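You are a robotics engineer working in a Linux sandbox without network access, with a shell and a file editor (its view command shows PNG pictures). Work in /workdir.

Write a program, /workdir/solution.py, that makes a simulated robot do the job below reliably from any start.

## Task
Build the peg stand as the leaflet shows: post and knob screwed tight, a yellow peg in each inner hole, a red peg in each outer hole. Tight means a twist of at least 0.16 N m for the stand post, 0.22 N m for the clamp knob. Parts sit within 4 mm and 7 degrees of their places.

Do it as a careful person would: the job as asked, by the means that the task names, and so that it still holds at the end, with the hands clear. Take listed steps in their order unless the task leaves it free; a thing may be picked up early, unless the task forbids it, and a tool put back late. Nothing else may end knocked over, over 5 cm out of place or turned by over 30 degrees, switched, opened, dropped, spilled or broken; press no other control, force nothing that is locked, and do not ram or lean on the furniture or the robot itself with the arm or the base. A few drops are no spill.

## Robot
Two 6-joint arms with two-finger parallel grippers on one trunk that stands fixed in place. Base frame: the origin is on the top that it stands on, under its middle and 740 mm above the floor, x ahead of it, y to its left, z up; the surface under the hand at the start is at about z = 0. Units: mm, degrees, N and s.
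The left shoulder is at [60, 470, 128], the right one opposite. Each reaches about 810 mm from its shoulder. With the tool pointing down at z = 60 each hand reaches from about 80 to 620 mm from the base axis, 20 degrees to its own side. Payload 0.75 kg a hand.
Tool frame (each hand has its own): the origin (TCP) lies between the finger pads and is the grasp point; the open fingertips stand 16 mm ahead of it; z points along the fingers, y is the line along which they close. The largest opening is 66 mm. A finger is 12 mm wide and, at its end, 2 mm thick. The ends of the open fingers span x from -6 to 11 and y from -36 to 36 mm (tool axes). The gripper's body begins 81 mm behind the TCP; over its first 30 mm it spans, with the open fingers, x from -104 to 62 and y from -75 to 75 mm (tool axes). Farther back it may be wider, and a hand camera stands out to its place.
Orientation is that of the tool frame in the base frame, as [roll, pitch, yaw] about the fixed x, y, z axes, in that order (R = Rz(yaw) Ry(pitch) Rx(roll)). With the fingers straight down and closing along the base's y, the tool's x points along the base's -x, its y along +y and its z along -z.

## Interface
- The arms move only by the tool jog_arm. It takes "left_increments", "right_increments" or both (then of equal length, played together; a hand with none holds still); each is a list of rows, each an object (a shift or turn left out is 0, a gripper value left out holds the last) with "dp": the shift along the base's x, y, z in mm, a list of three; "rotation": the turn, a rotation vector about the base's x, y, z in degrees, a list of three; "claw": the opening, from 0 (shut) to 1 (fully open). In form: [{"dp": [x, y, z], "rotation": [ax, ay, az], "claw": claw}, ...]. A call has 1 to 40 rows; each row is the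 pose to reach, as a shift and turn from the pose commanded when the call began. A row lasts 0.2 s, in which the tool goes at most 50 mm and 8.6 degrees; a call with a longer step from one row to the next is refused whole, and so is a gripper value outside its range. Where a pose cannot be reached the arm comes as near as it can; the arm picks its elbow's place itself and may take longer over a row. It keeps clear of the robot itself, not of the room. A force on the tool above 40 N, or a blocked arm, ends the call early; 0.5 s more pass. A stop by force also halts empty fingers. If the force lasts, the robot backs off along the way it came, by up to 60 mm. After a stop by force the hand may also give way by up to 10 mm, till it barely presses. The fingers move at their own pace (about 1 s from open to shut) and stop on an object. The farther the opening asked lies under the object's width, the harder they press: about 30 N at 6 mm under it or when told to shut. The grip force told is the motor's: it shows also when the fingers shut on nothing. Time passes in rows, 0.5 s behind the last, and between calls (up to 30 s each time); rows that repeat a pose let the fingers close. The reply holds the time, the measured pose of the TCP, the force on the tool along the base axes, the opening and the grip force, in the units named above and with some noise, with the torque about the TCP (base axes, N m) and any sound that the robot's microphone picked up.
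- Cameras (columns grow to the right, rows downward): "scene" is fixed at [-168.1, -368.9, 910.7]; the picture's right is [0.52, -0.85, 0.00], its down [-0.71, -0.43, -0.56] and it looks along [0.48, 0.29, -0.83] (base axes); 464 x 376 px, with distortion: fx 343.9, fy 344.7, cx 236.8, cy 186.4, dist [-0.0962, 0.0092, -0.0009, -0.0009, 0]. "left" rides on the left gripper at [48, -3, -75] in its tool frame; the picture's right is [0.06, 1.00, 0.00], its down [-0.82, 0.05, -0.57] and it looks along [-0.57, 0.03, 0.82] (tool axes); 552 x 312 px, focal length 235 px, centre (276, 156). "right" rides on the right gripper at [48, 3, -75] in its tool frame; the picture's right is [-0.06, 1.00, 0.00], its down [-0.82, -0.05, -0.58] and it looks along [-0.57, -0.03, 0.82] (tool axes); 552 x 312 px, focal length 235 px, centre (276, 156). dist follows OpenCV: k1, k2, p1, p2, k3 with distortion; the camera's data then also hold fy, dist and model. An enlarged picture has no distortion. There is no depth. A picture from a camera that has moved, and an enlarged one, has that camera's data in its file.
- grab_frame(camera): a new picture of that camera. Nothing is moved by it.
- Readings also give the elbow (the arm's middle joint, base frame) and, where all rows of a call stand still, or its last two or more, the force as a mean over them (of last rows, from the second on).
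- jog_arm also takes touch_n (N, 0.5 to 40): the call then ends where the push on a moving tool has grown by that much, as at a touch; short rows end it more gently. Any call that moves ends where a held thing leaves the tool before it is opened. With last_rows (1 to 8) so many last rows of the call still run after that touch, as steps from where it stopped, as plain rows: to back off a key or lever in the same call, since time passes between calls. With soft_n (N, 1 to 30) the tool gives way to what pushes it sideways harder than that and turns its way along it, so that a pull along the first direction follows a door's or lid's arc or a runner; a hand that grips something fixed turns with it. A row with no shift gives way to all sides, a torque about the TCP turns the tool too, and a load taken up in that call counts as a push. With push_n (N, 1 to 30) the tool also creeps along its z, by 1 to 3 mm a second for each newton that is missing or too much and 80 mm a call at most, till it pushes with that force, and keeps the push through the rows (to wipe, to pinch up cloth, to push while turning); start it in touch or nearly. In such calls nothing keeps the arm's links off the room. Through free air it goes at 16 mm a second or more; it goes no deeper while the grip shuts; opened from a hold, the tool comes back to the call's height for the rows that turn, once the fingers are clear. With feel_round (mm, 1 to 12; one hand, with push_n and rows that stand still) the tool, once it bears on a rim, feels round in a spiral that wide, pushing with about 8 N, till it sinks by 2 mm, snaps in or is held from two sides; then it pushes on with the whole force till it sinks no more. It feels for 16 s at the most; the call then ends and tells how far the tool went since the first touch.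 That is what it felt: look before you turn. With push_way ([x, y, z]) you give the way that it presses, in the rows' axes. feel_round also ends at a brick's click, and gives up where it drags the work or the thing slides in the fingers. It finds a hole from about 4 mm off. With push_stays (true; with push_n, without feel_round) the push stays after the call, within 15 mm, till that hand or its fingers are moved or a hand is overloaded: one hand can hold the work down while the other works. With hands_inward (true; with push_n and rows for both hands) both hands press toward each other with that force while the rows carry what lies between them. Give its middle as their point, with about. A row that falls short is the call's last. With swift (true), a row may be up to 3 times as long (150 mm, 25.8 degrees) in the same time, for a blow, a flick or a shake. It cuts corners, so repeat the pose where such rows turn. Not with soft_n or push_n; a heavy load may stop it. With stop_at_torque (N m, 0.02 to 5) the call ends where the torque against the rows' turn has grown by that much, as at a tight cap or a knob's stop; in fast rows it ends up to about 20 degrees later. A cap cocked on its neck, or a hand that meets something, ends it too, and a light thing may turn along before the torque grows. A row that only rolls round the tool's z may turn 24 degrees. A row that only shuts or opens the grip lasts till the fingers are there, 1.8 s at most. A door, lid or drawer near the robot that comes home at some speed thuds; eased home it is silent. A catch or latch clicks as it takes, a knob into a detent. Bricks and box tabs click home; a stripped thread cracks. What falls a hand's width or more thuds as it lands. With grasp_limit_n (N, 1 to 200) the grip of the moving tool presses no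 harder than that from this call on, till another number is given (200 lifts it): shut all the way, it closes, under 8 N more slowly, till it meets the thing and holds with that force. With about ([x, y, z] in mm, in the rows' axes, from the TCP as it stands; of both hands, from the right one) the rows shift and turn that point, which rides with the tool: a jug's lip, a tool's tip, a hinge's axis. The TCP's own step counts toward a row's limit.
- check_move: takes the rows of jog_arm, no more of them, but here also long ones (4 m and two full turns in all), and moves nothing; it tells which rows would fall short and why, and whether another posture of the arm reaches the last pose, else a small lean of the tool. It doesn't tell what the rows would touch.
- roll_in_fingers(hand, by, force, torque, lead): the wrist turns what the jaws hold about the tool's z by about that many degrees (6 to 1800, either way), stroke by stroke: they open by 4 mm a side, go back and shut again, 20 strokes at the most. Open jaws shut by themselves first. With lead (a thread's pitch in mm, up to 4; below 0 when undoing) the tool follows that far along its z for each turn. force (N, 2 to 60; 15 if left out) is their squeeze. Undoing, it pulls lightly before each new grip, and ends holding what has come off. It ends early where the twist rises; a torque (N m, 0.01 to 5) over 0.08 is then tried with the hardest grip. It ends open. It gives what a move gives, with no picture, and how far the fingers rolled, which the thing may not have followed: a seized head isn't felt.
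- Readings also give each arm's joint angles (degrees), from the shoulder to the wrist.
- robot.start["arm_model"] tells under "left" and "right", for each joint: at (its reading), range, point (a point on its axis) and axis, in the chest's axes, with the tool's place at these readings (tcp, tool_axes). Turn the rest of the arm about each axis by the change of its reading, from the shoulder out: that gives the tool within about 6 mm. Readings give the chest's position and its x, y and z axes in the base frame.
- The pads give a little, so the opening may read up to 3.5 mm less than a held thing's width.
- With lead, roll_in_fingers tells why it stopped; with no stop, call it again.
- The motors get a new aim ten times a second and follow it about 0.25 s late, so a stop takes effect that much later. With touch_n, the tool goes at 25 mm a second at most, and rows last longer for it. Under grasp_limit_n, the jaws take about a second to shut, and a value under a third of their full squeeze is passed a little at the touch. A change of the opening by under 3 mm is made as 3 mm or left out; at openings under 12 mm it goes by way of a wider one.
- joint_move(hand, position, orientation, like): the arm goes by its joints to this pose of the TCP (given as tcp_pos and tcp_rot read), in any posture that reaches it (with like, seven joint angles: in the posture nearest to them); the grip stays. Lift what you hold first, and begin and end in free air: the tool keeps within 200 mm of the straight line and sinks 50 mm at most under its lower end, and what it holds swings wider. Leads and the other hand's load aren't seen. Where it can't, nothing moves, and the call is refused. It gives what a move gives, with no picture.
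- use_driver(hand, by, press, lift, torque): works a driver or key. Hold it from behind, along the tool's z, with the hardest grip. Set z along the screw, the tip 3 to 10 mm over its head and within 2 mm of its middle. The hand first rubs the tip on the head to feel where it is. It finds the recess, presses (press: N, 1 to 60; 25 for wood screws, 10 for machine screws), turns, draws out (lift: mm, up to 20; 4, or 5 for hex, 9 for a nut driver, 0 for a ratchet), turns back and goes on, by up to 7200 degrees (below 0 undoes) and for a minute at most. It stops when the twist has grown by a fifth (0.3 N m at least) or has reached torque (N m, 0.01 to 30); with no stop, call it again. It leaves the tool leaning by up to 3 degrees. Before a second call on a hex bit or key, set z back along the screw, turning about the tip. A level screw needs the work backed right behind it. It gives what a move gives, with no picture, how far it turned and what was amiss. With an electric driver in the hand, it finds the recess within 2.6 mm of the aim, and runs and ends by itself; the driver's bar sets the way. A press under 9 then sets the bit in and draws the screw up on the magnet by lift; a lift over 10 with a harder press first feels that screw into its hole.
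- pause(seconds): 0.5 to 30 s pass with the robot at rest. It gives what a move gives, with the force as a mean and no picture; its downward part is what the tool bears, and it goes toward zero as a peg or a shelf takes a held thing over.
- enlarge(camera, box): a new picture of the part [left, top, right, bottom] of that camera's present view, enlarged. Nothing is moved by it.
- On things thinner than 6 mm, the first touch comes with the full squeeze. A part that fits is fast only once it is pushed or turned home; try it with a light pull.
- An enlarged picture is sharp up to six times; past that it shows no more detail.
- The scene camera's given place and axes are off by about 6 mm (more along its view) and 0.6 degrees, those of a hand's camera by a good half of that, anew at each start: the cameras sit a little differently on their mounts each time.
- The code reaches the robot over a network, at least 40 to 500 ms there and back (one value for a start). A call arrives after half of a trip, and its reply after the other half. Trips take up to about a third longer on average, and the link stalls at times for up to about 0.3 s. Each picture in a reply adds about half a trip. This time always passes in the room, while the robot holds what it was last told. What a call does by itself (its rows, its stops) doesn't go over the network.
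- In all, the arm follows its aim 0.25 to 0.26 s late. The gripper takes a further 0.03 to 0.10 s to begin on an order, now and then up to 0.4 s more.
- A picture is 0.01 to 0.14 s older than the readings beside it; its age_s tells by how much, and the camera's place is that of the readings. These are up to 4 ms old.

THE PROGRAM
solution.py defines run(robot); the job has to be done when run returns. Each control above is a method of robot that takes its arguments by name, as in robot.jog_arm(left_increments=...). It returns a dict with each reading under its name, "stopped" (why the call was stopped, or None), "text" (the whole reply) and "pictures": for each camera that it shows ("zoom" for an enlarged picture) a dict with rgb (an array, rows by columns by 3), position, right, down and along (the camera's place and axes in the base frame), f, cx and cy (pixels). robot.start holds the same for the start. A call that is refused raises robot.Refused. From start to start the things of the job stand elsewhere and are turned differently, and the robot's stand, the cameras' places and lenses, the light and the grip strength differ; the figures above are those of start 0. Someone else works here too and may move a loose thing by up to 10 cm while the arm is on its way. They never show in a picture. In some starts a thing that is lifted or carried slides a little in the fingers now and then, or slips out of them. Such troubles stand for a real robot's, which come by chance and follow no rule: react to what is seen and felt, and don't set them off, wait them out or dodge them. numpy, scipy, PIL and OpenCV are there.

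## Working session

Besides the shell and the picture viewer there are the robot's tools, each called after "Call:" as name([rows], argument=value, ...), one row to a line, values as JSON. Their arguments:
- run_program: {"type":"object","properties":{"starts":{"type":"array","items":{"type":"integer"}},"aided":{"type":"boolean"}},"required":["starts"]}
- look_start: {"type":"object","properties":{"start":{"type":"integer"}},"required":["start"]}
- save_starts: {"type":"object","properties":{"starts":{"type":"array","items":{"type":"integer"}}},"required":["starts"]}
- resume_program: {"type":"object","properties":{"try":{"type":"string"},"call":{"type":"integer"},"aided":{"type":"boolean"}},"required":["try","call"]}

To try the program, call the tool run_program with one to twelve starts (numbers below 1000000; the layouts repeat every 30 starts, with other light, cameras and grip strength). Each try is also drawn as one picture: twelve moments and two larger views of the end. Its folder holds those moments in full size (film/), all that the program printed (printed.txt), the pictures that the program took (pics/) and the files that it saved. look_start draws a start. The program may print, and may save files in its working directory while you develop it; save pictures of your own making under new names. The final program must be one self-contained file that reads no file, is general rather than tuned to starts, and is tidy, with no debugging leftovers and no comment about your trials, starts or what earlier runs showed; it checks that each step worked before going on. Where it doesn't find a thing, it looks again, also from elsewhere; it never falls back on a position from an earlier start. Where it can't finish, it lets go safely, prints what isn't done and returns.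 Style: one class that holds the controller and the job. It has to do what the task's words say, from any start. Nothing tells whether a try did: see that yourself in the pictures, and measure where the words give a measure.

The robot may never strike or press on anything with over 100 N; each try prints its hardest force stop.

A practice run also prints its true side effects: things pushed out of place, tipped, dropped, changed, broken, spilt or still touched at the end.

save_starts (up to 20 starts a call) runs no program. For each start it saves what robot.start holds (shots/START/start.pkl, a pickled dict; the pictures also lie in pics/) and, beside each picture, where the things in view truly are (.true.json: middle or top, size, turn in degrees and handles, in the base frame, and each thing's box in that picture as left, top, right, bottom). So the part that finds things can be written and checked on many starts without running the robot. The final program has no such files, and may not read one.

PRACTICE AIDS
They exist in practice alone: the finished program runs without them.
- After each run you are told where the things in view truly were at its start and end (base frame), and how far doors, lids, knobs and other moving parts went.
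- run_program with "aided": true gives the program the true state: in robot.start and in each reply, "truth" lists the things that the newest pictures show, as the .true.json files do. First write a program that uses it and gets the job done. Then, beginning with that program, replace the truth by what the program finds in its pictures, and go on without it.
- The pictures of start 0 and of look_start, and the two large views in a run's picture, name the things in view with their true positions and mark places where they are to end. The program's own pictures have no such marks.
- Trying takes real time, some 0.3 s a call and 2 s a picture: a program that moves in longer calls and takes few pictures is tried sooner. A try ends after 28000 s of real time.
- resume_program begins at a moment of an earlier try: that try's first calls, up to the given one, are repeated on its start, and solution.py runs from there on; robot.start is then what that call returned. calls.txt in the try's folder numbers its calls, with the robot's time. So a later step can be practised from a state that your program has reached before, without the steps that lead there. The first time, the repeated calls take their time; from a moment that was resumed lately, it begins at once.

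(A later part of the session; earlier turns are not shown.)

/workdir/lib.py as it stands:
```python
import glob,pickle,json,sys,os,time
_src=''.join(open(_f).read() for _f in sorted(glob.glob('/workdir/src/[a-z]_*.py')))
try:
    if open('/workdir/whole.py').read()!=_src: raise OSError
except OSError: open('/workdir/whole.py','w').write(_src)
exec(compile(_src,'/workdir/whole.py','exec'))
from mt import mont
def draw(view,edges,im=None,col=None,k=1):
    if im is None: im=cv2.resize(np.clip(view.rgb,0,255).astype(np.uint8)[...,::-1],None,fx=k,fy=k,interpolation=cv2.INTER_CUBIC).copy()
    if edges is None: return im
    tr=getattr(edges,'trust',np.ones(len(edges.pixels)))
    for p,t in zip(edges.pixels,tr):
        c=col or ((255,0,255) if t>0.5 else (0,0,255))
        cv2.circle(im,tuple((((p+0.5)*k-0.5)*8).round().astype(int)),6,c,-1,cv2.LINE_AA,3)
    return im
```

```bash
cd /workdir && cat src/g_job.py
```

```text
# ---------------------------------------------------------------- the controller and the job

class Trouble(Exception):
    """A step did not work."""


PARTS = {**{kind: kind for kind in ("foot", "post", "hub", "knob")},
         **{f"{kind} {i}": kind for kind in ("yellow", "red", "arm") for i in (1, 2, 3, 4)}}
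SPOTS = {"left": [(-100, 70), (90, 60), (80, 280), (-130, 270)], "right": [(-70, -260), (110, -210), (110, -40), (-110, -60)]}
SEARCH = [(x, y) for x in (-290, -130, 60) for y in (-520, -330, -160, 0, 160, 330, 520) if x > -200 or 100 < abs(y) < 300]
SHELF = np.array([(x, y, 0.0) for x in range(-285, 286, 30) for y in range(-525, 346, 30)])
MEETING_POINTS = [(330, -90, 230), (450, 0, 200), (330, 0, 430), (300, 90, 230)]
CANOPY, HOVER, LEAST_ROOM, FITS, STROKE = 255.0, 22.0, 7.0, 0.55, 300 * DEG
HUB_TURN, MOST_FAILURES = 0 * DEG, 25
SIDES = [("left", 438), ("right", 480)]  # how near to which shoulder the stand should be: for screwing, for the pegs


class PegStand:
    def __init__(self, robot):
        self.robot = robot
        self.world = Record(nodes={}, cov=np.zeros((0, 0)))
        self.parts, self.seated, self.tight, self.lost, self.arms = {}, {}, set(), {}, {}
        self.mat, self.floor, self.side = None, 0.0, None
        self.random = np.random.default_rng(0)
        for hand in HANDS:
            self.arms[hand] = self.world.nodes[hand] = Record(
                hand=hand, at=reserve(self.world, ARM_ERRORS), errors=np.zeros(len(ARM_ERRORS)), model=None,
                q=np.zeros(6), lag=np.zeros(6), touching=False, held=None, oriented=False)
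            put(self.world, hand + " fingers", hand, np.eye(4), spread((1.0, 0.2, 0.5), 0.05))
        self.read(robot.start)
        self.lenses = {camera: make_view(picture) for camera, picture in robot.start["pictures"].items()}
        put(self.world, "scene camera", None, self.lenses["scene"].told, spread((6, 6, 14), 0.6))
        for hand, arm in self.arms.items():
            arm.mount = inverse(arm.told) @ self.lenses[hand].told
            put(self.world, hand + " camera", hand, arm.mount, spread((2.5, 2.5, 5.0), 0.35))

    # ------------------------------------------------------------ readings and motion

    def read(self, reply):
        for hand, arm in self.arms.items():
            arm.told = pose(reply[hand + "_tcp_pos"],
                            Rotation.from_euler("xyz", reply[hand + "_tcp_rot"], degrees=True).as_matrix())
            q = sharpen(hand, np.delete(reply[hand + "_joint angles"], 2) * DEG * MIRROR[hand], arm.told)
            moved, arm.q = q - arm.q, q
            arm.lag, arm.drag = arm.lag - moved, friction(hand, q)
            if not arm.touching:
                arm.lag = np.where(np.abs(moved) > 0.3 * DEG, np.sign(moved) * arm.drag, arm.lag.clip(-arm.drag, arm.drag))
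            arm.effects, arm.residue = joint_effects(hand, q), inverse(chain(hand, q)[0]) @ arm.told
            arm.opening = reply[hand + "_gripper_width"]
            arm.force, arm.torque = np.array(reply[hand + "_force"]), np.array(reply[hand + "_wrist_torque"])
            arm.model = gripper(round(arm.opening * 2) / 2)
            fade(self.world, arm, np.maximum(np.abs(moved) - 0.05 * DEG, 0) @ [1, 1, 1, 1, 1, 0.02])
        return reply

    def at(self, name, within=None):
        return where(self.world, name, within)

    def lead(self, hand, path, push=None, **options):
        """Leads the joints through postures, one in each row, with their friction and sag allowed for.

        With push, a force, the tool is expected to touch something and ends pressing on it with that force."""
        arm = self.arms[hand]
        path, start, rows = [arm.q, *path], joint_command(hand, arm.q, arm.lag), []
        pressing = np.zeros(6) if push is None else strain(hand, path[-1], push)
        stored = arm.lag - arm.lag.clip(-arm.drag, arm.drag)
        for i in range(1, len(path)):
            ahead = path[min(i + 2, len(path) - 1)] - path[max(0, min(i - 1, len(path) - 5))]
            share = min(1.0, i / min(4, len(path) - 1))
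            lag = friction(hand, path[i]) * np.clip(ahead / (0.06 * DEG), -1, 1) + stored + share * (pressing - stored)
            T = joint_command(hand, path[i], lag)
            rows.append({"dp": (T[:3, 3] - start[:3, 3]).tolist(),
                         "rotation": (turn_vector(T @ inverse(start)) / DEG).tolist()})
        reply = self.robot.jog_arm(**{hand + "_increments": rows}, **options)
        arm.lag, arm.touching = lag + path[-1] - arm.q, push is not None
        if self.read(reply)["stopped"]:
            for arm in self.arms.values():
                arm.lag, arm.touching = GIVE * gravity_moments(*chain(arm.hand, arm.q)), True
        return reply

    def roll(self, hand, angle, step, **options):
        """Turns the last joint alone."""
        start = self.arms[hand].q
        path = np.linspace(start, start + np.eye(6)[5] * angle, 2 + int(abs(angle) / step))
        return self.lead(hand, list(path[1:]), swift=bool(step > 6 * DEG), **options)

    def follow(self, hand, poses, **options):
        """Leads the tool through true poses, one in each row."""
        path = [self.arms[hand].q]
        for T in poses:
            q, miss = edge_toward(self.arms[hand], T, path[-1])
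            if miss > 6:
                raise Trouble(f"the {hand} hand cannot follow its path")
            path.append(q)
        return self.lead(hand, path[1:], **options)

    def glide(self, hand, goal, pace=20.0, **options):
        """Moves the tool along a straight line, by at most pace (mm) in a row."""
        start = self.at(hand)
        distance, angle = gap_between(start, goal)
        count = int(np.clip(1 + max(distance / pace, angle / (5 * DEG)), 3, 40))
        return self.follow(hand, [between(start, goal, (i + 1) / count) for i in range(count)], **options)

    def settle(self, hand, goal, within=1.0, tries=4):
        """Corrects the tool's pose until it is within a distance of the goal."""
        for _ in range(tries):
            distance, angle = gap_between(self.at(hand), goal)
            if distance < within and angle < 0.5 * within * DEG:
                break
            self.glide(hand, goal)

    def set_jaws(self, hand, opening, force=200):
        rows = [{"claw": float(np.clip(opening / 66, 0, 1))}]
        return self.read(self.robot.jog_arm(**{hand + "_increments": rows}, grasp_limit_n=force))

    def swing(self, hand, goal):
        """Moves the joints straight to a posture."""
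        start = self.arms[hand].q
        if min(start[4] * np.sign(goal[4]), abs(goal[4])) > 10 * DEG:
            tools = [chain(hand, q)[0] for q in np.linspace(start, goal, 11)]
            steps = np.array([gap_between(a, b) for a, b in zip(tools, tools[1:])]) / [36, 6 * DEG]
            count = 3 + int(10 * steps.max())
            shares = np.cumsum(np.minimum(np.minimum(np.arange(count) + 1, count - np.arange(count)), 3))
            path = start + np.outer(shares / shares[-1], goal - start)
            for rows in np.array_split(path, 1 + count // 26):
                if self.lead(hand, list(rows))["stopped"]:
                    break
            return
        count = 1 + int(sweep(goal - start) / 300)
        for q in np.linspace(start, goal, count + 1)[1:]:
            T = joint_command(hand, q, friction(hand, q) * np.sign(goal - start))
            reply = self.robot.joint_move(
                hand=hand, position=T[:3, 3].tolist(), like=np.insert(q * MIRROR[hand] / DEG, 2, 0).tolist(),
                orientation=Rotation.from_matrix(T[:3, :3]).as_euler("xyz", degrees=True).tolist())
            if self.read(reply)["stopped"]:
                break

    # ------------------------------------------------------------ keeping clear

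    def obstacles(self, hand, ignore=()):
        """Points on all that this hand and its load must not touch, but for some parts or the other hand."""
        other, points = self.arms[other_hand(hand)], [TRUNK.skin, carry(self.mat, FURNITURE)]
        if other.hand not in ignore:
            points += [carry(link_poses(other.hand, other.q)[1], FOREARM_BODY.skin),
                       carry(self.at(other.hand), gripper_skin(2 * round(other.opening / 2)))]
        points += [carry(self.at(name), part.model.skin) for name, part in self.parts.items()
                   if name not in ignore and part.parent != hand]
        return cloud(np.vstack(points))

    def load(self, hand):
        """The held part's model and its pose in the tool's frame, or None."""
        held = self.arms[hand].held
        return held and (self.parts[held].model, self.at(held, hand))

    def gap(self, model, T, obstacles, limit):
        """The clearance, up to a limit, of a body from the table, the mat and the obstacles."""
        corners = carry(inverse(self.mat) @ T, model.corners)
        return gap_to(model.planes, T, obstacles, min(limit, (corners[:, 2] - ground(corners).clip(self.floor)).min()))

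    def room(self, hand, q, obstacles, opening=None, load=None, nimble=0.0):
        """The least clearance, up to what travel needs, of a hand, its forearm and its load in a posture.

        The fingers' ends may come nearer to things by nimble."""
        arm = self.arms[hand]
        T, forearm = true_tool(arm, arm.errors, q)[0], link_poses(hand, q)[1]
        model = gripper(2 * round((arm.opening if opening is None else opening) / 2))
        ends = np.abs(carry(inverse(self.mat), [forearm[:3, 3], carry(T, -105 * Z), T[:3, 3]]))
        ends[0, 0] = 0
        least = min(TRAVEL_ROOM, (TABLE_SIZE - ends[:, :2] - [[ELBOW_RADIUS], [110], [40]]).min())
        least = self.gap(model.ends, T, obstacles, least - nimble) + nimble
        least = self.gap(FOREARM_BODY, forearm, obstacles, self.gap(model.bulk, T, obstacles, least))
        return self.gap(load[0], T @ load[1], obstacles, least) if load else least

    def route(self, hand, goal, wanted, attempts):
        """Postures that lead to the goal posture with the wanted clearance, or None.

        Ways are grown from both ends until they meet; near the ends there may be as little room as at them."""
        arm, obstacles, load = self.arms[hand], self.obstacles(hand), self.load(hand)
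        ends = [(q, self.room(hand, q, obstacles, load=load)) for q in (arm.q, goal)]

        def free(q):
            needed = min([wanted] + [min(room - 1, 0.7 * room) + wanted * sweep(q - end) / 350 for end, room in ends])
            return self.room(hand, q, obstacles, load=load) >= needed

        def clear(a, b):
            line = np.linspace(a, b, 2 + int(sweep(b - a) / (8 + wanted / 2)))[1:]
            return all(map(free, line[np.argsort((np.arange(len(line)) * 0.382 + 0.5) % 1)]))

        def step_aside(q, length):
            T = true_tool(arm, arm.errors, q)[0]
            ways = [Z, unit((SHOULDER[hand] - T[:3, 3]) * [1, 1, 0]), -T[:3, 2], unit(self.random.normal(size=3))]
            moved = nearest(arm, shifted(T, length * unit(self.random.random(4) ** 2 @ ways)), q)
            if moved is None or sweep(moved - q) > 4 * length or self.random.random() < 0.3:
                moved = q + length * unit(self.random.normal([0, -0.7, 0, 0, 0, 0])) / LEVERS
            return np.clip(moved, *(JOINT_RANGE + [2 * DEG, -2 * DEG]).T)

        if clear(arm.q, goal):
            return [goal]
        trees = [[[arm.q]], [[goal]]]
        for attempt in range(attempts):
            side = attempt % 2
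            own = trees[side][int(len(trees[side]) * self.random.random() ** 0.7) if attempt > 12 else 0]
            q = step_aside(own[-1], self.random.uniform(30, 170))
            if not clear(own[-1], q):
                continue
            trees[side].append(own + [q])
            for branch in sorted(trees[1 - side], key=lambda branch: sweep(branch[-1] - q))[:2]:
                if clear(branch[-1], q):
                    way, stops = (own + [q] + branch[::-1])[::-1 if side else 1], []
                    while len(way) > 1:
                        way = way[next(i for i in range(len(way) - 1, 0, -1) if i == 1 or clear(way[0], way[i])):]
                        stops.append(way[0])
                    return stops
        return None

    def travel(self, hand, goal):
        """Takes the arm through free air to a posture."""
        for wanted, attempts in ((TRAVEL_ROOM, 400), (14, 600), (LEAST_ROOM + 1, 1500)):
            stops = self.route(hand, goal, wanted, attempts)
            if stops:
                break
        else:
            raise Trouble(f"no free way for the {hand} hand")
        for stop in stops:
            self.swing(hand, stop)
            if gap_between(self.arms[hand].told, chain(hand, stop)[0])[0] > 15:
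                raise Trouble(f"the {hand} arm was held up on its way")

    def park(self, hand):
        """Takes the hand to its own side, out of the other's way."""
        arm, obstacles = self.arms[hand], self.obstacles(hand)
        for x, aside, z in ((220, 30, 300), (190, -30, 340), (170, 30, 390)):
            T = pose(SHOULDER[hand] * [1, 1, 0] + [x, aside * np.sign(SHOULDER[hand][1]), z], pointing(0))
            if gap_between(self.at(hand), T)[0] < 30:
                return
            goal = nearest(arm, T, np.zeros(6))
            if goal is not None and self.room(hand, goal, obstacles, load=self.load(hand)) >= TRAVEL_ROOM:
                return self.travel(hand, goal)

    # ------------------------------------------------------------ looking

    def picture(self, camera, points=None, margin=12.0):
        """An enlarged picture that shows these points, or else the camera's whole view."""
        lens = self.lenses[camera]
        low, high = np.zeros(2), lens.size
        if points is not None:
            seen = carry(inverse(self.at(camera + " camera")), points)
            pixels, border = project(lens, seen), margin * lens.f / np.maximum(seen[:, 2:], 40)
            low, high = (pixels - border).min(0).clip(0, lens.size), (pixels + border).max(0).clip(0, lens.size)
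        size = (lens.size * np.clip(((high - low) / lens.size).max(), 1 / 5, 1)).round()
        corner = ((low + high - size) / 2).clip(0, lens.size - size).round()
        view = make_view(self.robot.enlarge(camera=camera, box=[int(v) for v in (*corner, *(corner + size))])["pictures"]["zoom"])
        view.camera, view.hand, view.robot = camera + " camera", camera if camera in HANDS else None, [(None, TRUNK, pose())]
        for hand, arm in self.arms.items():
            if hand == camera:
                arm.residue = inverse(chain(hand, arm.q)[0]) @ view.told @ inverse(arm.mount)
                view.robot.append((hand + " fingers", arm.model.fingers, pose()))
            else:
                view.robot.append((hand + " fingers", arm.model.body, pose()))
                view.robot += [(None, *link) for link in zip((UPPER_ARM_BODY, FOREARM_BODY), link_poses(hand, arm.q))]
        return view

    def orient(self, view, reach, degrees):
        """Brings a camera and the mat roughly into line."""
        (C, G_camera), (M, G_mat) = locate(self.world, view.camera), locate(self.world, "mat")
        found = find_mat(view, C, M, reach, np.arange(-degrees, degrees + 0.1) * DEG)
        ways = sight_lines(view, view.size * [[0.3, 0.15], [0.7, 0.15], [0.5, 0.55]]) @ C[:3, :3].T
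        points = C[:3, 3] + ways * (MAT_TOP - C[2, 3]) / ways[:, 2:]
        seen, expected = carry(inverse(C), points), carry(inverse(C) @ M @ inverse(found), points)
        rows = np.vstack([pixel_rows(view, p) for p in expected]) @ adjoint(inverse(C)) @ (G_mat - G_camera)
        correct(self.world, rows, (project(view, seen) - project(view, expected)).ravel(), np.repeat(6 * view.f / seen[:, 2], 2))

    def match(self, view, name=None, rivals=()):
        """Updates the estimate from a picture, and gives how well (0 to 1) each part in view fits.

        Rivals are other poses for one part; one in which it fits clearly better, with all it carries, is taken."""
        view.screens = (view.robot + [("mat", model, pose()) for model in (*RAILS, *RACKS, LEAFLET)]
                        + [(other, part.model, pose()) for other, part in self.parts.items()])

        def mark(T):
            self.parts[name].T = T
            sights = [sighting(view, other, self.parts[other].model) for other in self.family(name)]
            surprise = fit(self.world, sights, least=0.3)[2]
            trust = np.concatenate([np.zeros(10), *(s.edges.trust for s in sights if s.edges is not None)])
            return trust.mean() - surprise / 1000

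        if len(rivals):
            poses = [self.parts[name].T, *rivals]
            self.parts[name].T = poses[np.argmax([mark(T) - 0.04 * (i > 0) for i, T in enumerate(poses)])]
        sights = [sighting(view, other, part.model) for other, part in self.parts.items()]
        sights += [sighting(view, "mat", model) for model in (MAT, *RAILS, *RACKS)]
        if view.hand:
            sights += [sighting(view, view.hand + " fingers", tip) for tip in self.arms[view.hand].model.tips]
        delta, cov, view.surprise = fit(self.world, sights)
        if view.surprise < 150:
            absorb(self.world, delta, cov)
        self.mat, view.pose = self.at("mat"), self.at(view.camera, "mat")
        view.robot = [(None, model, self.at(owner, "mat") @ place) for owner, model, place in view.robot]
        view.sights = [s for s in sights if s.edges is not None]
        return collections.defaultdict(float, {s.name: s.quality * (view.surprise < 150) for s in view.sights})

    def family(self, name):
        """A part and all that it carries."""
        return [name] + [child for other, part in self.parts.items() if part.parent == name for child in self.family(other)]

    def look(self, hand, name, rivals=()):
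        return self.match(self.picture(hand, carry(self.at(name), self.parts[name].model.corners), 15), name, rivals)

    def viewpoint(self, hand, points, distances, wish):
        """A free posture from which the camera sees the points; wish gives a cost for each direction of sight."""
        arm, obstacles, load, other = self.arms[hand], self.obstacles(hand), self.load(hand), self.arms[other_hand(hand)]
        eyes = np.mean(points, 0) - np.multiply.outer(distances, ATTITUDES @ CLEAR_SIGHT)
        q = reach(arm, pose(eyes - ATTITUDES @ arm.mount[:3, 3], ATTITUDES))
        cost = awkwardness(q) + sweep(np.nan_to_num(q) - arm.q) / 900 + wish(ATTITUDES @ CLEAR_SIGHT)[:, None]
        cost += 0.4 * np.arange(len(distances))[:, None, None]
        likely = cost.min(-1) < cost.min() + 8
        screens = [(other.model.body, self.at(other.hand)), (FOREARM_BODY, link_poses(other.hand, other.q)[1])]
        screens += [(self.parts[name].model, self.at(name)) for name in self.seated]
        for point in points:
            entry = np.array([ray_entry(model.planes, carry(inverse(T), point), carry(inverse(T), eyes[likely]))
                              for model, T in screens])
            cost[likely] += 8 / len(points) * ((entry > 0.08) & (entry < 1)).any(0)[:, None]
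        cost[~likely] += 8
        for index in cheapest(cost, 400):
            if self.room(hand, q[index], obstacles, load=load) >= TRAVEL_ROOM:
                return q[index]
        raise Trouble(f"no viewpoint for the {hand} hand")
```

```bash
cd /workdir && cat devjob.py mk sm lg; ls runs | tail -12; cat src/h_job.py
```

```text
"""development wrapper: logging and checkpoints"""
from lib import *
import traceback
np.set_printoptions(linewidth=200,suppress=True,precision=1)
KIND={'weighted foot':'foot','arm hub':'hub','clamp knob':'knob','red hanging peg':'red','yellow hanging peg':'yellow','peg arm':'arm','stand post':'post'}
class Tap:
    def __init__(s,robot,n=0): s.r=robot; s.n=n; s.start=robot.start; s.Refused=robot.Refused; s.t=0; s.truth=robot.start.get('truth'); s.last=None; pickle.dump(robot.start,open('start.pkl','wb')) if not hasattr(robot,'replay') else 0
    def __getattr__(s,name):
        if name.startswith('__'): raise AttributeError(name)
        def f(**k):
            s.n+=1
            try: r=getattr(s.r,name)(**k)
            except s.Refused as e: note('REFUSED',name,e); raise
            s.t=r.get('time_s',s.t); s.truth=r.get('truth',s.truth); s.last=r
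            if name!='enlarge':
                with open('calls.pkl','ab') as fh: pickle.dump((s.n,name,k,{a:b for a,b in r.items() if a not in('text','pictures','truth')}),fh)
            extra=[l for l in r['text'].split('\n') if not l.startswith(('stops so far','left_','right_','time_s','chest','left joints','right joints')) and name!='enlarge']
            if extra or r.get('stopped'): note('  <%s>'%name,r.get('stopped'),' | '.join(extra)[:300])
            return r
        return f
CUR=[None]; LOG=[]
def note(*a):
    if not LOG: LOG.append(open('log.txt','a'))
    t=CUR[0]; print('[%d %.0fs]'%(t.n,t.t) if t else '',*[round(x,2) if isinstance(x,float) else x for x in a],file=LOG[0],flush=True)
import lib; lib.note=note
def pr(T): return '%s %s'%(T[:3,3],Rotation.from_matrix(T[:3,:3]).as_euler('xyz',degrees=True))
def restore(s,f):
    s.side=None
    s.__dict__.update(pickle.load(open(f,'rb')))
    for n,p in s.world.nodes.items():
        if n in PARTS: p.model=SHAPES[PARTS[n]]
class Dev(PegStand):
    def __init__(s,robot,state=None):
        tap=CUR[0]=Tap(robot)
        if state:
            restore(s,state); tap.n=s.n; s.robot=tap; getattr(lib,'upgrade',lambda s:0)(s); hasattr(robot,'replay') or s.read(robot.start)
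        else: super().__init__(tap)
    def save(s,tag):
        s.n=s.robot.n; d={k:v for k,v in s.__dict__.items() if k!='robot' and not callable(v)}
        pickle.dump(d,open(f'ck_{tag}.pkl','wb')); note('checkpoint',tag,'call',s.n)
    def match(s,view,*a,**k):
        r=super().match(view,*a,**k); im=draw(view,None)
        os.makedirs('o',exist_ok=True)
        with open('sights.pkl','ab') as fh: pickle.dump((s.robot.n,{x.name:(s.at(x.name,view.camera),x.quality) for x in view.sights}),fh)
        for x in view.sights: draw(view,x.edges,im)
        cv2.imwrite('o/%04d.jpg'%s.robot.n,im,[1,85])
        note('  see',view.camera[0],'f%d'%view.f,'chi %.0f'%view.surprise,' '.join('%s:%.0f'%(x.name.replace(' fingers','F').replace(' ','').replace('yellow','y').replace('red','r'),100*x.quality) for x in view.sights if x.edges.share>0.2 and x.name!='mat'),'mat',[int(100*x.quality) for x in view.sights if x.name=='mat' and len(x.edges.points)>25])
        return r
    def terr(s,n):
        """estimate less truth"""
        if n not in s.parts: return ''
        c=carry(s.at(n),s.parts[n].model.middle); tr=[t for t in s.robot.truth or [] if KIND.get(t['name'])==PARTS[n]]
        if not tr: return '%s at %s'%(n,c)
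        t=min(tr,key=lambda t:norm(t['centre']-c))
        return '%s true %s tilt %s yaw %.0f err %s dtilt %.1f'%(n,np.array(t['centre']),t['tilt'],t['yaw'],c-t['centre'],angle_between(s.at(n)[:3,2],Z)/DEG-t['tilt'])
    def est(s,n):
        T=s.at(n); return '%s mid %s z %s yaw %.1f'%(n,carry(T,s.parts[n].model.middle),T[:3,2]/DEG,bearing(T[:3,0])/DEG)
    def err(s,h,T):
        A=s.at(h); return '%s %s'%(A[:3,3]-T[:3,3],turn_vector(A@inverse(T))/DEG)
    def F(s,h): return 'F %s M %s'%(s.arms[h].force,(s.arms[h].torque*100))
    def lead(s,h,path,push=None,**k):
        a=s.arms[h]; before=(a.q.copy(),a.lag.copy(),a.touching,a.drag.copy()); r=super().lead(h,path,push,**k)
        with open('leads.pkl','ab') as fh: pickle.dump((s.robot.n,h,before,np.array(path),push,a.q.copy(),bool(r['stopped']),a.held),fh)
        return r
    def glide(s,h,goal,*a,**k):
        d=goal[:3,3]-s.at(h)[:3,3]; r=super().glide(h,goal,*a,**k); note('   glide',h[0],d,'err',s.err(h,goal),'F',s.arms[h].force,'push' if 'push' in k else ''); return r
    def roll(s,h,*a,**k):
        r=super().roll(h,*a,**k); note('   roll',h[0],'%.0f'%(s.arms[h].q[5]/DEG),'twist %.2f'%s.twist(h),'F',s.arms[h].force,'open',s.arms[h].opening); return r
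    def set_jaws(s,h,o,*a):
        r=super().set_jaws(h,o,*a); note('   jaws',h[0],o,'->',s.arms[h].opening,r[h+'_gripper_force']); return r
    def travel(s,h,g):
        n=s.robot.n; t=time.process_time(); super().travel(h,g); note('   travel',h[0],traceback.extract_stack()[-2].name,g/DEG,'calls',s.robot.n-n,'miss %.1f'%sweep(g-s.arms[h].q),'cpu %.1f'%(time.process_time()-t))
    def look(s,h,n,*a):
        r=super().look(h,n,*a); note('    ',s.terr(n)); return r
    def see_stand(s,h,p,*a):
        r=super().see_stand(h,p,*a); n=s.arms[other_hand(h)].held or list(s.seated)[-1]; note('    ',s.terr(n))
        so=getattr(s,'socket',None)
        if so and so.on in s.parts and n in s.parts:
            T=inverse(so.T)@s.at(n,so.on); tip=SEATS[PARTS[n]].tip
            note('    ',s.terr(so.on),'| tip',carry(T,tip)-tip,'lean',T[:2,2]/DEG,'sd',np.sqrt(np.diag(doubt(s.world,n,so.on,tip))[:3]))
        return r
    def pick(s,n,st):
        note('PICK',n,st.hand,'cost %.1f'%st.cost,'w',st.hold.width,'T',st.hold.T[:3,3],'tilt %.0f'%(st.hold.tilt/DEG)); super().pick(n,st); note('  picked, slip',s.err(st.hand,s.at(n)@st.hold.T))
    def insert(s,st,so):
        s.socket=so; note('INSERT',s.arms[st.hand].held,st.hand,so.on,so.index,'cost %.1f'%st.cost); super().insert(st,so)
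    def put_down(s,st): note('PUT DOWN',st.hand,pr(inverse(s.mat)@st.frame)); super().put_down(st)
    def next_step(s):
        s.steps=getattr(s,'steps',0)+1; s.save('%02d'%s.steps); st=super().next_step()
        if st: note('STEP',st.func.__name__,st.args)
        if getattr(s,'fails',0)>=getattr(lib,'STOP_FAILS',99) or (st and getattr(lib,'STOP_AT',None) in [(st.func.__name__,st.args[0])]): raise Stop
        return st
    def recover(s):
        e=sys.exc_info()[1]; s.fails=getattr(s,'fails',0)+1
        note('TROUBLE',e,[f.name for f in traceback.extract_tb(e.__traceback__)][1:]); super().recover()
class Stop(BaseException): pass
def go(robot,state=None):
    j=Dev(robot,state)
    if state: j.survey=lambda:0; j.fails=0
    try: j.work()
    except Stop: print('stopped')
    except Exception: note('CRASH',traceback.format_exc()); print('CRASH',traceback.format_exc()[-400:])
#!/bin/bash
# mk [state] [fails] [stop_at]
cat > /workdir/solution.py <<E
import sys; sys.path.insert(0,'/workdir')
import devjob, lib
def run(robot):
    lib.STOP_FAILS=${2:-4}; lib.STOP_AT=${3:-None}
    devjob.go(robot, state=$( [ -n "$1" ] && echo "'/workdir/runs/$1.pkl'" || echo None))
E
#!/bin/bash
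# one-line summary of each try of a run
for d in /workdir/runs/$1_*; do echo "== $(basename $d): $(grep -E 'STEP|TROUBLE|CRASH|PUT DOWN' $d/log.txt | sed -E "s/^\[([0-9]+) [0-9]+s\] /\1:/; s/STEP //; s/fit_part \('(.)[a-z]*',\)/\U\1/; s/slide_stand.*/slide/; s/screw .*/screw/; s/PUT DOWN.*/down/; s/seek \('([a-z0-9 ]*).*/seek \1/; s/TROUBLE (.*) \[.*'([a-z_]*)'\]/!!\1@\2/" | tr '\n' ' ')"; done
#!/bin/bash
# lg run from to [width]
awk -v a=$2 -v b=$3 '{n=substr($1,2)+0; if(n>=a&&n<=b) print}' /workdir/runs/$1/log.txt | grep -v checkpoint | sed -E 's/(left|right)F:[0-9]+ ?//g; s/ +/ /g; s/\[ /[/g; s/ \]/]/g' | cut -c1-${4:-170}
033_start82
035_start61
036_start60
036_start64
036_start68
036_start71
036_start72
036_start73
036_start75
036_start76
036_start77
036_start82

    # ------------------------------------------------------------ finding the parts

    def look_down(self, hand, spot):
        """A picture of a spot on the table (in the mat's frame) from as steeply above as the hand can get."""
        point = carry(self.mat, [*spot, 20])
        self.travel(hand, self.viewpoint(hand, [point], (400, 440), lambda way: (np.arccos(-way[:, 2]) / (14 * DEG)) ** 2))
        if not self.arms[hand].oriented:
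            wide = self.picture(hand)
            self.orient(wide, 90, 9)
            self.match(wide)
            self.arms[hand].oriented = True
        lens = self.lenses[hand]
        corners = sight_lines(lens, lens.size * [[0.2, 0], [0.8, 0.6]]) * 400
        view = self.picture(hand, carry(self.at(hand + " camera"), corners), 0)
        self.match(view)
        return view

    def overlook(self, *areas):
        """Pictures from the fixed camera of areas (x from, x to, y from, y to) in the mat's frame."""
        views = [self.picture("scene", carry(self.mat, block(*area, 0, 40))) for area in areas]
        for view in views:
            self.match(view)
        return views

    def see_mat(self, moved):
        """Sees where the mat, which may have been dragged along, lies now."""
        loosen(self.world, "mat", spread((moved, moved, 0), (0, 0, moved / 8)), self.mat)
        self.overlook((-230, 200, -430, 430))

    def recognise(self, views, names=PARTS):
        """Seeks the missing parts in pictures: first those that fit well, then those that fit less well."""
        for view in views:
            colour_maps(view)
        for least in (0.66, 0.54):
            absent = set()
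            for name in [name for name in names if name not in self.parts]:
                kind = PARTS[name]
                known = [(part.model, self.at(other, "mat")) for other, part in self.parts.items()]
                found = None if kind in absent else find_part(views, kind, known, least)
                if found is None:
                    absent.add(kind)
                    continue
                part = self.parts[name] = put(self.world, name, "mat", found.T, np.zeros(6), SHAPES[kind])
                self.world.cov[part.at, part.at] = 3 * found.cov
                loosen(self.world, name, spread(1.5, 0.7))

    def survey(self):
        """Finds the mat, and then the parts, with both hands above the height of a standing post."""
        view = self.picture("scene")
        self.mat = find_mat(view, view.told, pose([380, 0, 0]), 200, np.arange(-30, 31) * DEG)
        put(self.world, "mat", None, self.mat, spread((20, 20, 0.3), (0.05, 0.05, 1.5)))
        for hand, arm in self.arms.items():
            raised = arm.q.copy()
            while chain(hand, raised)[0][2, 3] < CANOPY + 40 and raised[1] > JOINT_RANGE[1, 0]:
                raised[1] -= DEG
            self.swing(hand, raised)
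        self.floor, views = CANOPY, []
        for hand in reversed(HANDS):
            self.park(other_hand(hand))
            views += [self.look_down(hand, spot) for spot in SPOTS[hand]]
            self.recognise(views, ["foot"])
        self.park("left")
        self.orient(self.picture("scene", carry(self.mat, MAT.corners), 30), 60, 2)
        self.recognise(views + self.overlook((-230, 200, -430, 10), (-230, 200, -10, 430)))
        try:
            for name in PARTS:
                if name not in self.parts:
                    self.seek(name, (-150, 170) if PARTS[name] == "arm" else (0, -150), views)
        finally:
            self.floor = 0.0

    def seek(self, name, near, views=()):
        """Looks for a part from more and more places, the nearest to a spot (in the mat's frame) first."""
        views = list(views)
        for spot in [near, *sorted(SEARCH, key=lambda spot: norm(np.subtract(spot, near)))]:
            hand = min(HANDS, key=lambda h: norm(carry(self.mat, [*spot, 0]) - SHOULDER[h]))
            self.park(other_hand(hand))
            try:
                views.append(self.look_down(hand, spot))
            except Trouble:
                continue
            self.recognise(views[-6:])
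            if name in self.parts:
                return
        raise Trouble(f"cannot find the {name}")
```

```bash
cd /workdir && ./sm 036; ./lg 036_start60 514 575 200
```

```text
== 036_start60: 27:slide 36:down 43:slide 60:P 96:screw 158:H 189:A 225:A 260:A 295:A 332:K 377:screw 491:slide 514:Y 558:!!the yellow 3 does not sit in its place@check_seat 559:Y 588:Y 628:!!the yellow 1 does not sit in its place@check_seat 629:Y 672:!!the yellow 1 does not sit in its place@check_seat 673:Y 715:!!the yellow 1 does not sit in its place@check_seat 716:Y 759:!!the yellow 1 does not sit in its place@check_seat 760:Y 803:!!the yellow 1 is not where it was@lose 804:seek yellow 1 
== 036_start64: 27:slide 43:P 57:!!it found no way there; nothing moved@_answer 59:P 79:screw 139:H 172:A 220:A 258:A 294:A 328:K 340:!!the knob is not rightly between the fingers@grip 342:K 372:screw 412:!!the knob is not rightly between the fingers@grip 414:screw 497:slide 523:Y 573:!!the yellow 3 is not where it was@lose 574:seek yellow 3 607:Y 607:!!cannot get hold of the yellow 3@any_pick 608:Y 608:!!cannot get hold of the yellow 3@any_pick 609:Y 
== 036_start68: 27:slide 42:P 55:!!the right arm was held up on its way@travel 57:P 82:screw 141:H 172:A 204:A 238:A 273:A 304:K 315:!!the knob is not rightly between the fingers@grip 317:K 348:screw 445:slide 451:TROUBLE the left arm was held up on its way ['slide 452:slide 474:Y 517:!!the yellow 3 does not sit in its place@check_seat 518:Y 556:!!the yellow 3 does not go in@insert 558:Y 584:!!the yellow 3 does not go in@insert 586:Y 
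== 036_start71: 27:slide 37:down 44:slide 61:P 99:screw 166:H 204:A 256:A 294:A 326:A 362:K 396:screw 503:slide 528:Y 576:!!the yellow 2 is not where it was@lose 577:seek yellow 2 605:Y 605:!!cannot get hold of the yellow 2@any_pick 606:Y 606:!!cannot get hold of the yellow 2@any_pick 607:Y 607:!!cannot get hold of the yellow 2@any_pick 608:Y 608:!!cannot get hold of the yellow 2@any_pick 609:Y 609:!!cannot get hold of the yellow 2@any_pick 610:Y 
== 036_start72: 27:slide 39:down 46:slide 61:P 93:screw 156:H 194:A 224:!!the arm 4 lies otherwise in the hand than planned@measure 227:A 255:!!the left arm was held up on its way@travel 259:A 271:!!the arm 4 is not where it was@lose 272:seek arm 4 276:A 336:A 350:!!it found no way there; nothing moved@_answer 352:A 354:!!it found no way there; nothing moved@_answer 356:A 376:A 419:A 451:K 463:!!the knob is not rightly between the fingers@grip 465:K 
== 036_start73: 27:slide 36:down 42:slide 56:P 92:screw 152:H 158:!!the hub is not where it was@lose 159:seek hub 163:H 200:A 257:A 288:A 325:A 362:K 373:!!the knob is not rightly between the fingers@grip 375:K 405:screw 493:slide 514:Y 557:!!the yellow 3 does not sit in its place@check_seat 558:Y 600:!!the yellow 3 is not where it was@lose 601:seek yellow 3 640:Y 640:!!cannot get hold of the yellow 3@any_pick 641:Y 641:!!cannot get hold of the yellow 3@any_pick 642:Y 
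== 036_start75: 27:slide 37:down 45:slide 59:P 96:screw 158:H 188:A 218:A 254:A 290:A 325:K 336:!!the knob is not rightly between the fingers@grip 338:K 347:!!the knob is not rightly between the fingers@grip 349:K 385:screw 484:slide 505:Y 552:!!the yellow 2 does not sit in its place@check_seat 553:Y 591:!!the yellow 2 does not sit in its place@check_seat 592:Y 639:!!the yellow 2 is not where it was@lose 640:seek yellow 2 687:Y 687:!!cannot get hold of the yellow 2@any_pick 688:Y 
== 036_start76: 27:slide 44:P 72:screw 144:H 174:A 206:A 240:A 250:!!the arm 4 is not rightly between the fingers@grip 252:A 260:!!the arm 4 is not rightly between the fingers@grip 262:A 270:!!the arm 4 is not rightly between the fingers@grip 272:A 280:!!the arm 4 is not rightly between the fingers@grip 282:A 290:!!the arm 4 is not rightly between the fingers@grip 292:A 302:!!the arm 4 is not rightly between the fingers@grip 304:A 
== 036_start77: 27:slide 42:P 76:screw 132:H 144:!!the right arm was held up on its way@travel 146:H 163:A 201:A 234:A 267:A 306:K 317:!!the knob is not rightly between the fingers@grip 319:K 327:!!the knob is not rightly between the fingers@grip 329:K 338:!!the knob is not rightly between the fingers@grip 340:K 367:screw 454:slide 477:Y 520:!!the yellow 3 does not go in@insert 522:Y 548:!!the yellow 3 does not go in@insert 550:Y 
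== 036_start82: 27:slide 37:down 45:slide 54:down 60:slide 78:P 115:screw 176:H 208:A 241:A 272:A 314:A 348:K 359:!!the knob is not rightly between the fingers@grip 361:K 369:!!the knob is not rightly between the fingers@grip 371:K 379:!!the knob is not rightly between the fingers@grip 381:K 389:!!the knob is not rightly between the fingers@grip 391:K 399:!!the knob is not rightly between the fingers@grip 401:K 428:screw 552:!!the knob is not rightly between the fingers@grip 554:screw 
[514 1090s] see r f254 chi 3 foot:83 post:86 arm2:88 arm3:79 mat [81, 86, 83]
[514 1090s] foot true [270. -28. 28.] tilt 0 yaw 24 err [-10.4 -3.9 0.] dtilt 0.0
[514 1090s] STEP fit_part ('yellow',)
[514 1090s] PICK yellow 3 right cost 0.1 w 25 T [-4.5 0. 72.4] tilt 40
[515 1095s] jaws r 41.0 -> 41.0 0.0
[522 1109s] travel r pick [28.3 -15.2 137.2 49.6 57.6 -110.5] calls 7 miss 3.8 cpu 0.2
[523 1109s] see r f542 chi 14 foot:82 post:77 y3:81 r2:82 r3:81 mat [18, 63]
[523 1109s] yellow 3 true [215. -197. 46.] tilt 0 yaw -97 err [-12.4 -2.1 -0.6] dtilt 0.9
[524 1112s] glide r [-7.2 21.8 -27.] err [1.2 -0.8 1.3] [0.4 -0.2 0.3] F [1.4 -0.5 3.2] 
[525 1112s] see r f433 chi 4 foot:80 y3:81 r2:85 r3:83 mat [37, 68]
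[525 1112s] yellow 3 true [215. -197. 46.] tilt 0 yaw -97 err [-12.4 -1.7 -0.5] dtilt 0.9
[526 1115s] glide r [-5.2 12.8 -16.5] err [0.9 -0.8 0.2] [0.2 -0.2 0.2] F [0.8 -1.5 1.3] 
[527 1117s] jaws r 0 -> 23.4 32.8
[528 1119s] glide r [0. 0. 60.] err [0.2 -1.1 -0.1] [-0.5 -0. -0.1] F [-0.4 0.5 -5.4] 
[529 1119s] see r f363 chi 5 foot:81 post:85 y3:81 mat [83, 88]
[529 1119s] yellow 3 true [215. -198. 107.] tilt 0 yaw -97 err [-12.2 -2. -0.6] dtilt 1.4
[529 1119s] picked, slip [5.9 -5.1 -0.7] [-0.9 2.8 117.6]
[529 1119s] INSERT yellow 3 right arm 2 0 cost 0.0
[532 1128s] travel r insert [71.3 10.4 59.8 3.7 65.7 -5.3] calls 3 miss 6.4 cpu 0.1
[533 1128s] see r f359 chi 4 y3:81 arm2:87 arm3:69 mat [79, 88]
[533 1128s] yellow 3 true [231. 34. 327.] tilt 1 yaw -133 err [-10.3 -2.2 -1.3] dtilt 0.3
[534 1130s] jaws l 66 -> 65.5 0.0
[535 1135s] travel l watch [-82.2 -25.2 115. 32.8 36.9 -95.6] calls 1 miss 7.8 cpu 0.1
[536 1135s] see l f461 chi 20 foot:89 post:82 hub:86 knob:76 y3:79 arm1:82 arm2:84 arm3:84 arm4:82 mat [87]
[536 1135s] yellow 3 true [231. 34. 326.] tilt 1 yaw -133 err [-11. -4.3 0.8] dtilt -0.0
[536 1135s] arm 2 true [228. 38. 252.] tilt 1 yaw 123 err [-10.2 -4. -0.7] dtilt 0.6 | tip [-2.7 -0.3 84.1] lean [-1. 0.5] sd [0.5 0.4 0.3]
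[537 1138s] glide r [-1.7 3.3 -10.7] err [-0.3 0.1 -0.3] [0.1 0.2 -0.] F [1.1 -0.1 1.8] 
[538 1138s] see r f609 chi 2 y3:85 arm2:82 mat [88, 88]
[539 1138s] see l f460 chi 4 foot:89 post:79 hub:82 knob:81 y3:82 arm1:82 arm2:83 arm3:83 arm4:81 mat [87]
[539 1138s] yellow 3 true [229. 37. 315.] tilt 2 yaw -133 err [-10.5 -4.4 0.9] dtilt -0.5
[539 1138s] arm 2 true [228. 38. 252.] tilt 1 yaw 123 err [-10.2 -4.1 -0.6] dtilt 0.6 | tip [0.4 -0.4 73.1] lean [-0.2 0.2] sd [0.2 0.2 0.2]
[540 1141s] glide r [-0. -0.3 -2.7] err [-0.1 -0.3 1.8] [0.1 -0.2 0.2] F [3.1 10.7 6.2] 
[541 1142s] glide r [0.2 0.2 -4.8] err [0.5 0.9 -1.5] [0. -0. 0.1] F [2.8 11.4 5.7] 
[542 1144s] glide r [-0.4 -0.9 -1.] err [0.5 -0.1 -0.1] [0.1 -0.2 -0.] F [4.1 10.6 6.4] 
[543 1146s] glide r [0.3 -0.3 -15.1] err [-0.4 -1.2 -0.] [-0.5 -0.1 0.] F [3. 10.9 5.5] push
[544 1146s] see l f460 chi 4 foot:88 post:81 hub:80 knob:78 y3:83 arm1:82 arm2:84 arm3:85 arm4:81 mat [86]
[544 1146s] yellow 3 true [230. 35. 292.] tilt 2 yaw -132 err [-10.6 -4.6 -0.] dtilt -0.2
[544 1146s] arm 2 true [228. 38. 252.] tilt 1 yaw 123 err [-10.2 -4. -0.5] dtilt 0.7 | tip [-1.6 0.1 49.] lean [-0. 0.4] sd [0.6 0.5 0.2]
[545 1149s] glide r [0.2 1.1 -27.1] err [-1. -1.1 -0.8] [-0.5 0. 0.2] F [2.6 10.8 4.9] push
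[546 1149s] see l f460 chi 3 foot:88 post:80 hub:83 y3:81 arm2:84 arm3:86 arm4:81 mat [86]
[546 1149s] yellow 3 true [228. 34. 264.] tilt 3 yaw -132 err [-9.3 -4.1 -0.3] dtilt -0.9
[546 1149s] arm 2 true [228. 38. 252.] tilt 1 yaw 123 err [-10.4 -4.1 -0.5] dtilt 0.7 | tip [-1.1 1.4 20.9] lean [0.4 -0.4] sd [0.6 0.6 0.3]
[547 1152s] jaws r 41.0 -> 41.4 0.0
[548 1154s] glide r [-9.7 -32.1 43.6] err [-0.9 -0.3 0.3] [-0.2 -0. 0.1] F [-0.7 0.9 -4.3] 
[549 1154s] see l f460 chi 14 foot:88 post:82 hub:81 knob:83 y3:86 arm1:83 arm2:85 arm3:83 arm4:80 mat [88]
[549 1154s] yellow 3 true [229. 35. 253.] tilt 3 yaw -136 err [-9.6 -4.9 -0.7] dtilt -1.3
[549 1154s] arm 2 true [228. 38. 252.] tilt 2 yaw 123 err [-10.5 -4.3 -0.5] dtilt -0.1 | tip [0.4 1.6 9.4] lean [-1.5 -1.9] sd [0.7 0.7 0.5]
[550 1156s] jaws l 66 -> 65.5 0.1
[553 1166s] travel l watch [-62. -25.4 114. -16.6 34.9 83.8] calls 3 miss 6.4 cpu 0.1
[554 1166s] see l f470 chi 15 post:80 hub:83 knob:80 y1:80 y3:80 r2:72 arm1:86 arm2:34 arm3:84 arm4:86 mat [58, 75, 74]
[554 1166s] yellow 3 true [229. 35. 253.] tilt 3 yaw -136 err [-10.8 -6.5 -0.9] dtilt -1.8
[554 1166s] arm 2 true [228. 38. 252.] tilt 2 yaw 123 err [-11.5 -5.3 3.8] dtilt -0.3 | tip [-2.3 2. 5.1] lean [1.9 -1.7] sd [1.2 1.4 1.8]
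[555 1169s] jaws l 66 -> 65.5 0.1
[557 1174s] travel l watch [-38.5 15.8 68.1 -55.6 98. 148.6] calls 2 miss 4.0 cpu 0.1
[558 1174s] see l f465 chi 10 knob:84 y3:86 arm2:84 arm4:88 mat []
[558 1174s] yellow 3 true [229. 35. 253.] tilt 3 yaw -136 err [-11.4 -4.3 -0.5] dtilt -0.8
[558 1174s] arm 2 true [228. 38. 252.] tilt 2 yaw 123 err [-10.5 -3.9 -0.5] dtilt -0.5 | tip [0.3 2.4 9.6] lean [0.4 -1.1] sd [0.8 0.5 0.5]
[558 1174s] TROUBLE the yellow 3 does not sit in its place ['fit_part', 'insert', 'insert', 'check_seat']
[559 1174s] see s f803 chi 9 foot:79 post:85 hub:81 knob:85 y3:75 y4:74 r4:70 arm1:84 arm2:81 arm3:77 arm4:84 mat [81, 73, 82]
[559 1174s] STEP fit_part ('yellow',)
[559 1174s] PICK yellow 3 left cost 0.0 w 25 T [-5.4 0. 71.5] tilt 50
[560 1182s] travel r park [-8.6 -24. 100.3 2.8 100. -10.2] calls 1 miss 4.6 cpu 0.0
[561 1184s] jaws l 41.0 -> 40.6 0.1
[563 1192s] travel l pick [-64.6 -18.1 106.5 -12.4 40. 18.8] calls 2 miss 3.2 cpu 0.1
[564 1192s] see l f555 chi 10 post:77 hub:82 knob:84 y3:83 y4:83 r4:85 arm2:85 arm3:85 arm4:87 mat [74, 82]
[564 1192s] yellow 3 true [229. 35. 253.] tilt 3 yaw -136 err [-8.9 -6.2 -0.7] dtilt -1.2
[565 1195s] glide l [7.2 -29.1 -21.7] err [1. -0.3 -0.5] [-0.2 0.3 0.1] F [-2.4 5.4 -3.] 
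[566 1195s] see l f433 chi 6 post:77 hub:80 knob:84 y3:82 arm2:86 arm3:85 arm4:87 mat [88]
[566 1195s] yellow 3 true [229. 35. 253.] tilt 3 yaw -136 err [-8.8 -6.4 -0.5] dtilt -1.4
[567 1198s] glide l [2.2 -15.2 -11.6] err [-0.1 -0.3 0.7] [0.1 -0.2 -0.4] F [-1.1 6.4 -2.9] 
[568 1199s] jaws l 0 -> 23.3 32.8
[569 1202s] glide l [0. 0. 60.] err [-0.6 -0. -0.6] [-0.3 -0.1 -0.2] F [-3. 5.8 -5.8] 
[570 1202s] see l f364 chi 11 knob:84 y3:81 y4:77 r1:83 r4:83 arm1:79 arm2:89 arm3:83 arm4:86 mat [83, 85, 79]
[570 1202s] yellow 3 true [228. 35. 312.] tilt 3 yaw -136 err [-8.4 -5.9 0.8] dtilt -1.2
[570 1202s] picked, slip [2.7 -0.2 0.5] [-0.1 -1.2 -30.2]
[570 1202s] INSERT yellow 3 left arm 2 0 cost 0.0
[571 1204s] travel l insert [-69.2 -9. 89.7 -0.4 46.9 6.3] calls 1 miss 9.3 cpu 0.0
[572 1204s] see l f366 chi 8 knob:85 y3:81 y4:69 r1:77 r4:84 arm1:86 arm3:87 arm4:86 mat []
[572 1204s] yellow 3 true [228. 36. 327.] tilt 3 yaw -133 err [-9. -5.6 0.5] dtilt -1.5
[573 1206s] jaws r 66 -> 66.0 0.1
[575 1214s] travel r watch [92.3 -6.3 97. -47.7 50.4 92.6] calls 2 miss 10.1 cpu 0.1
```

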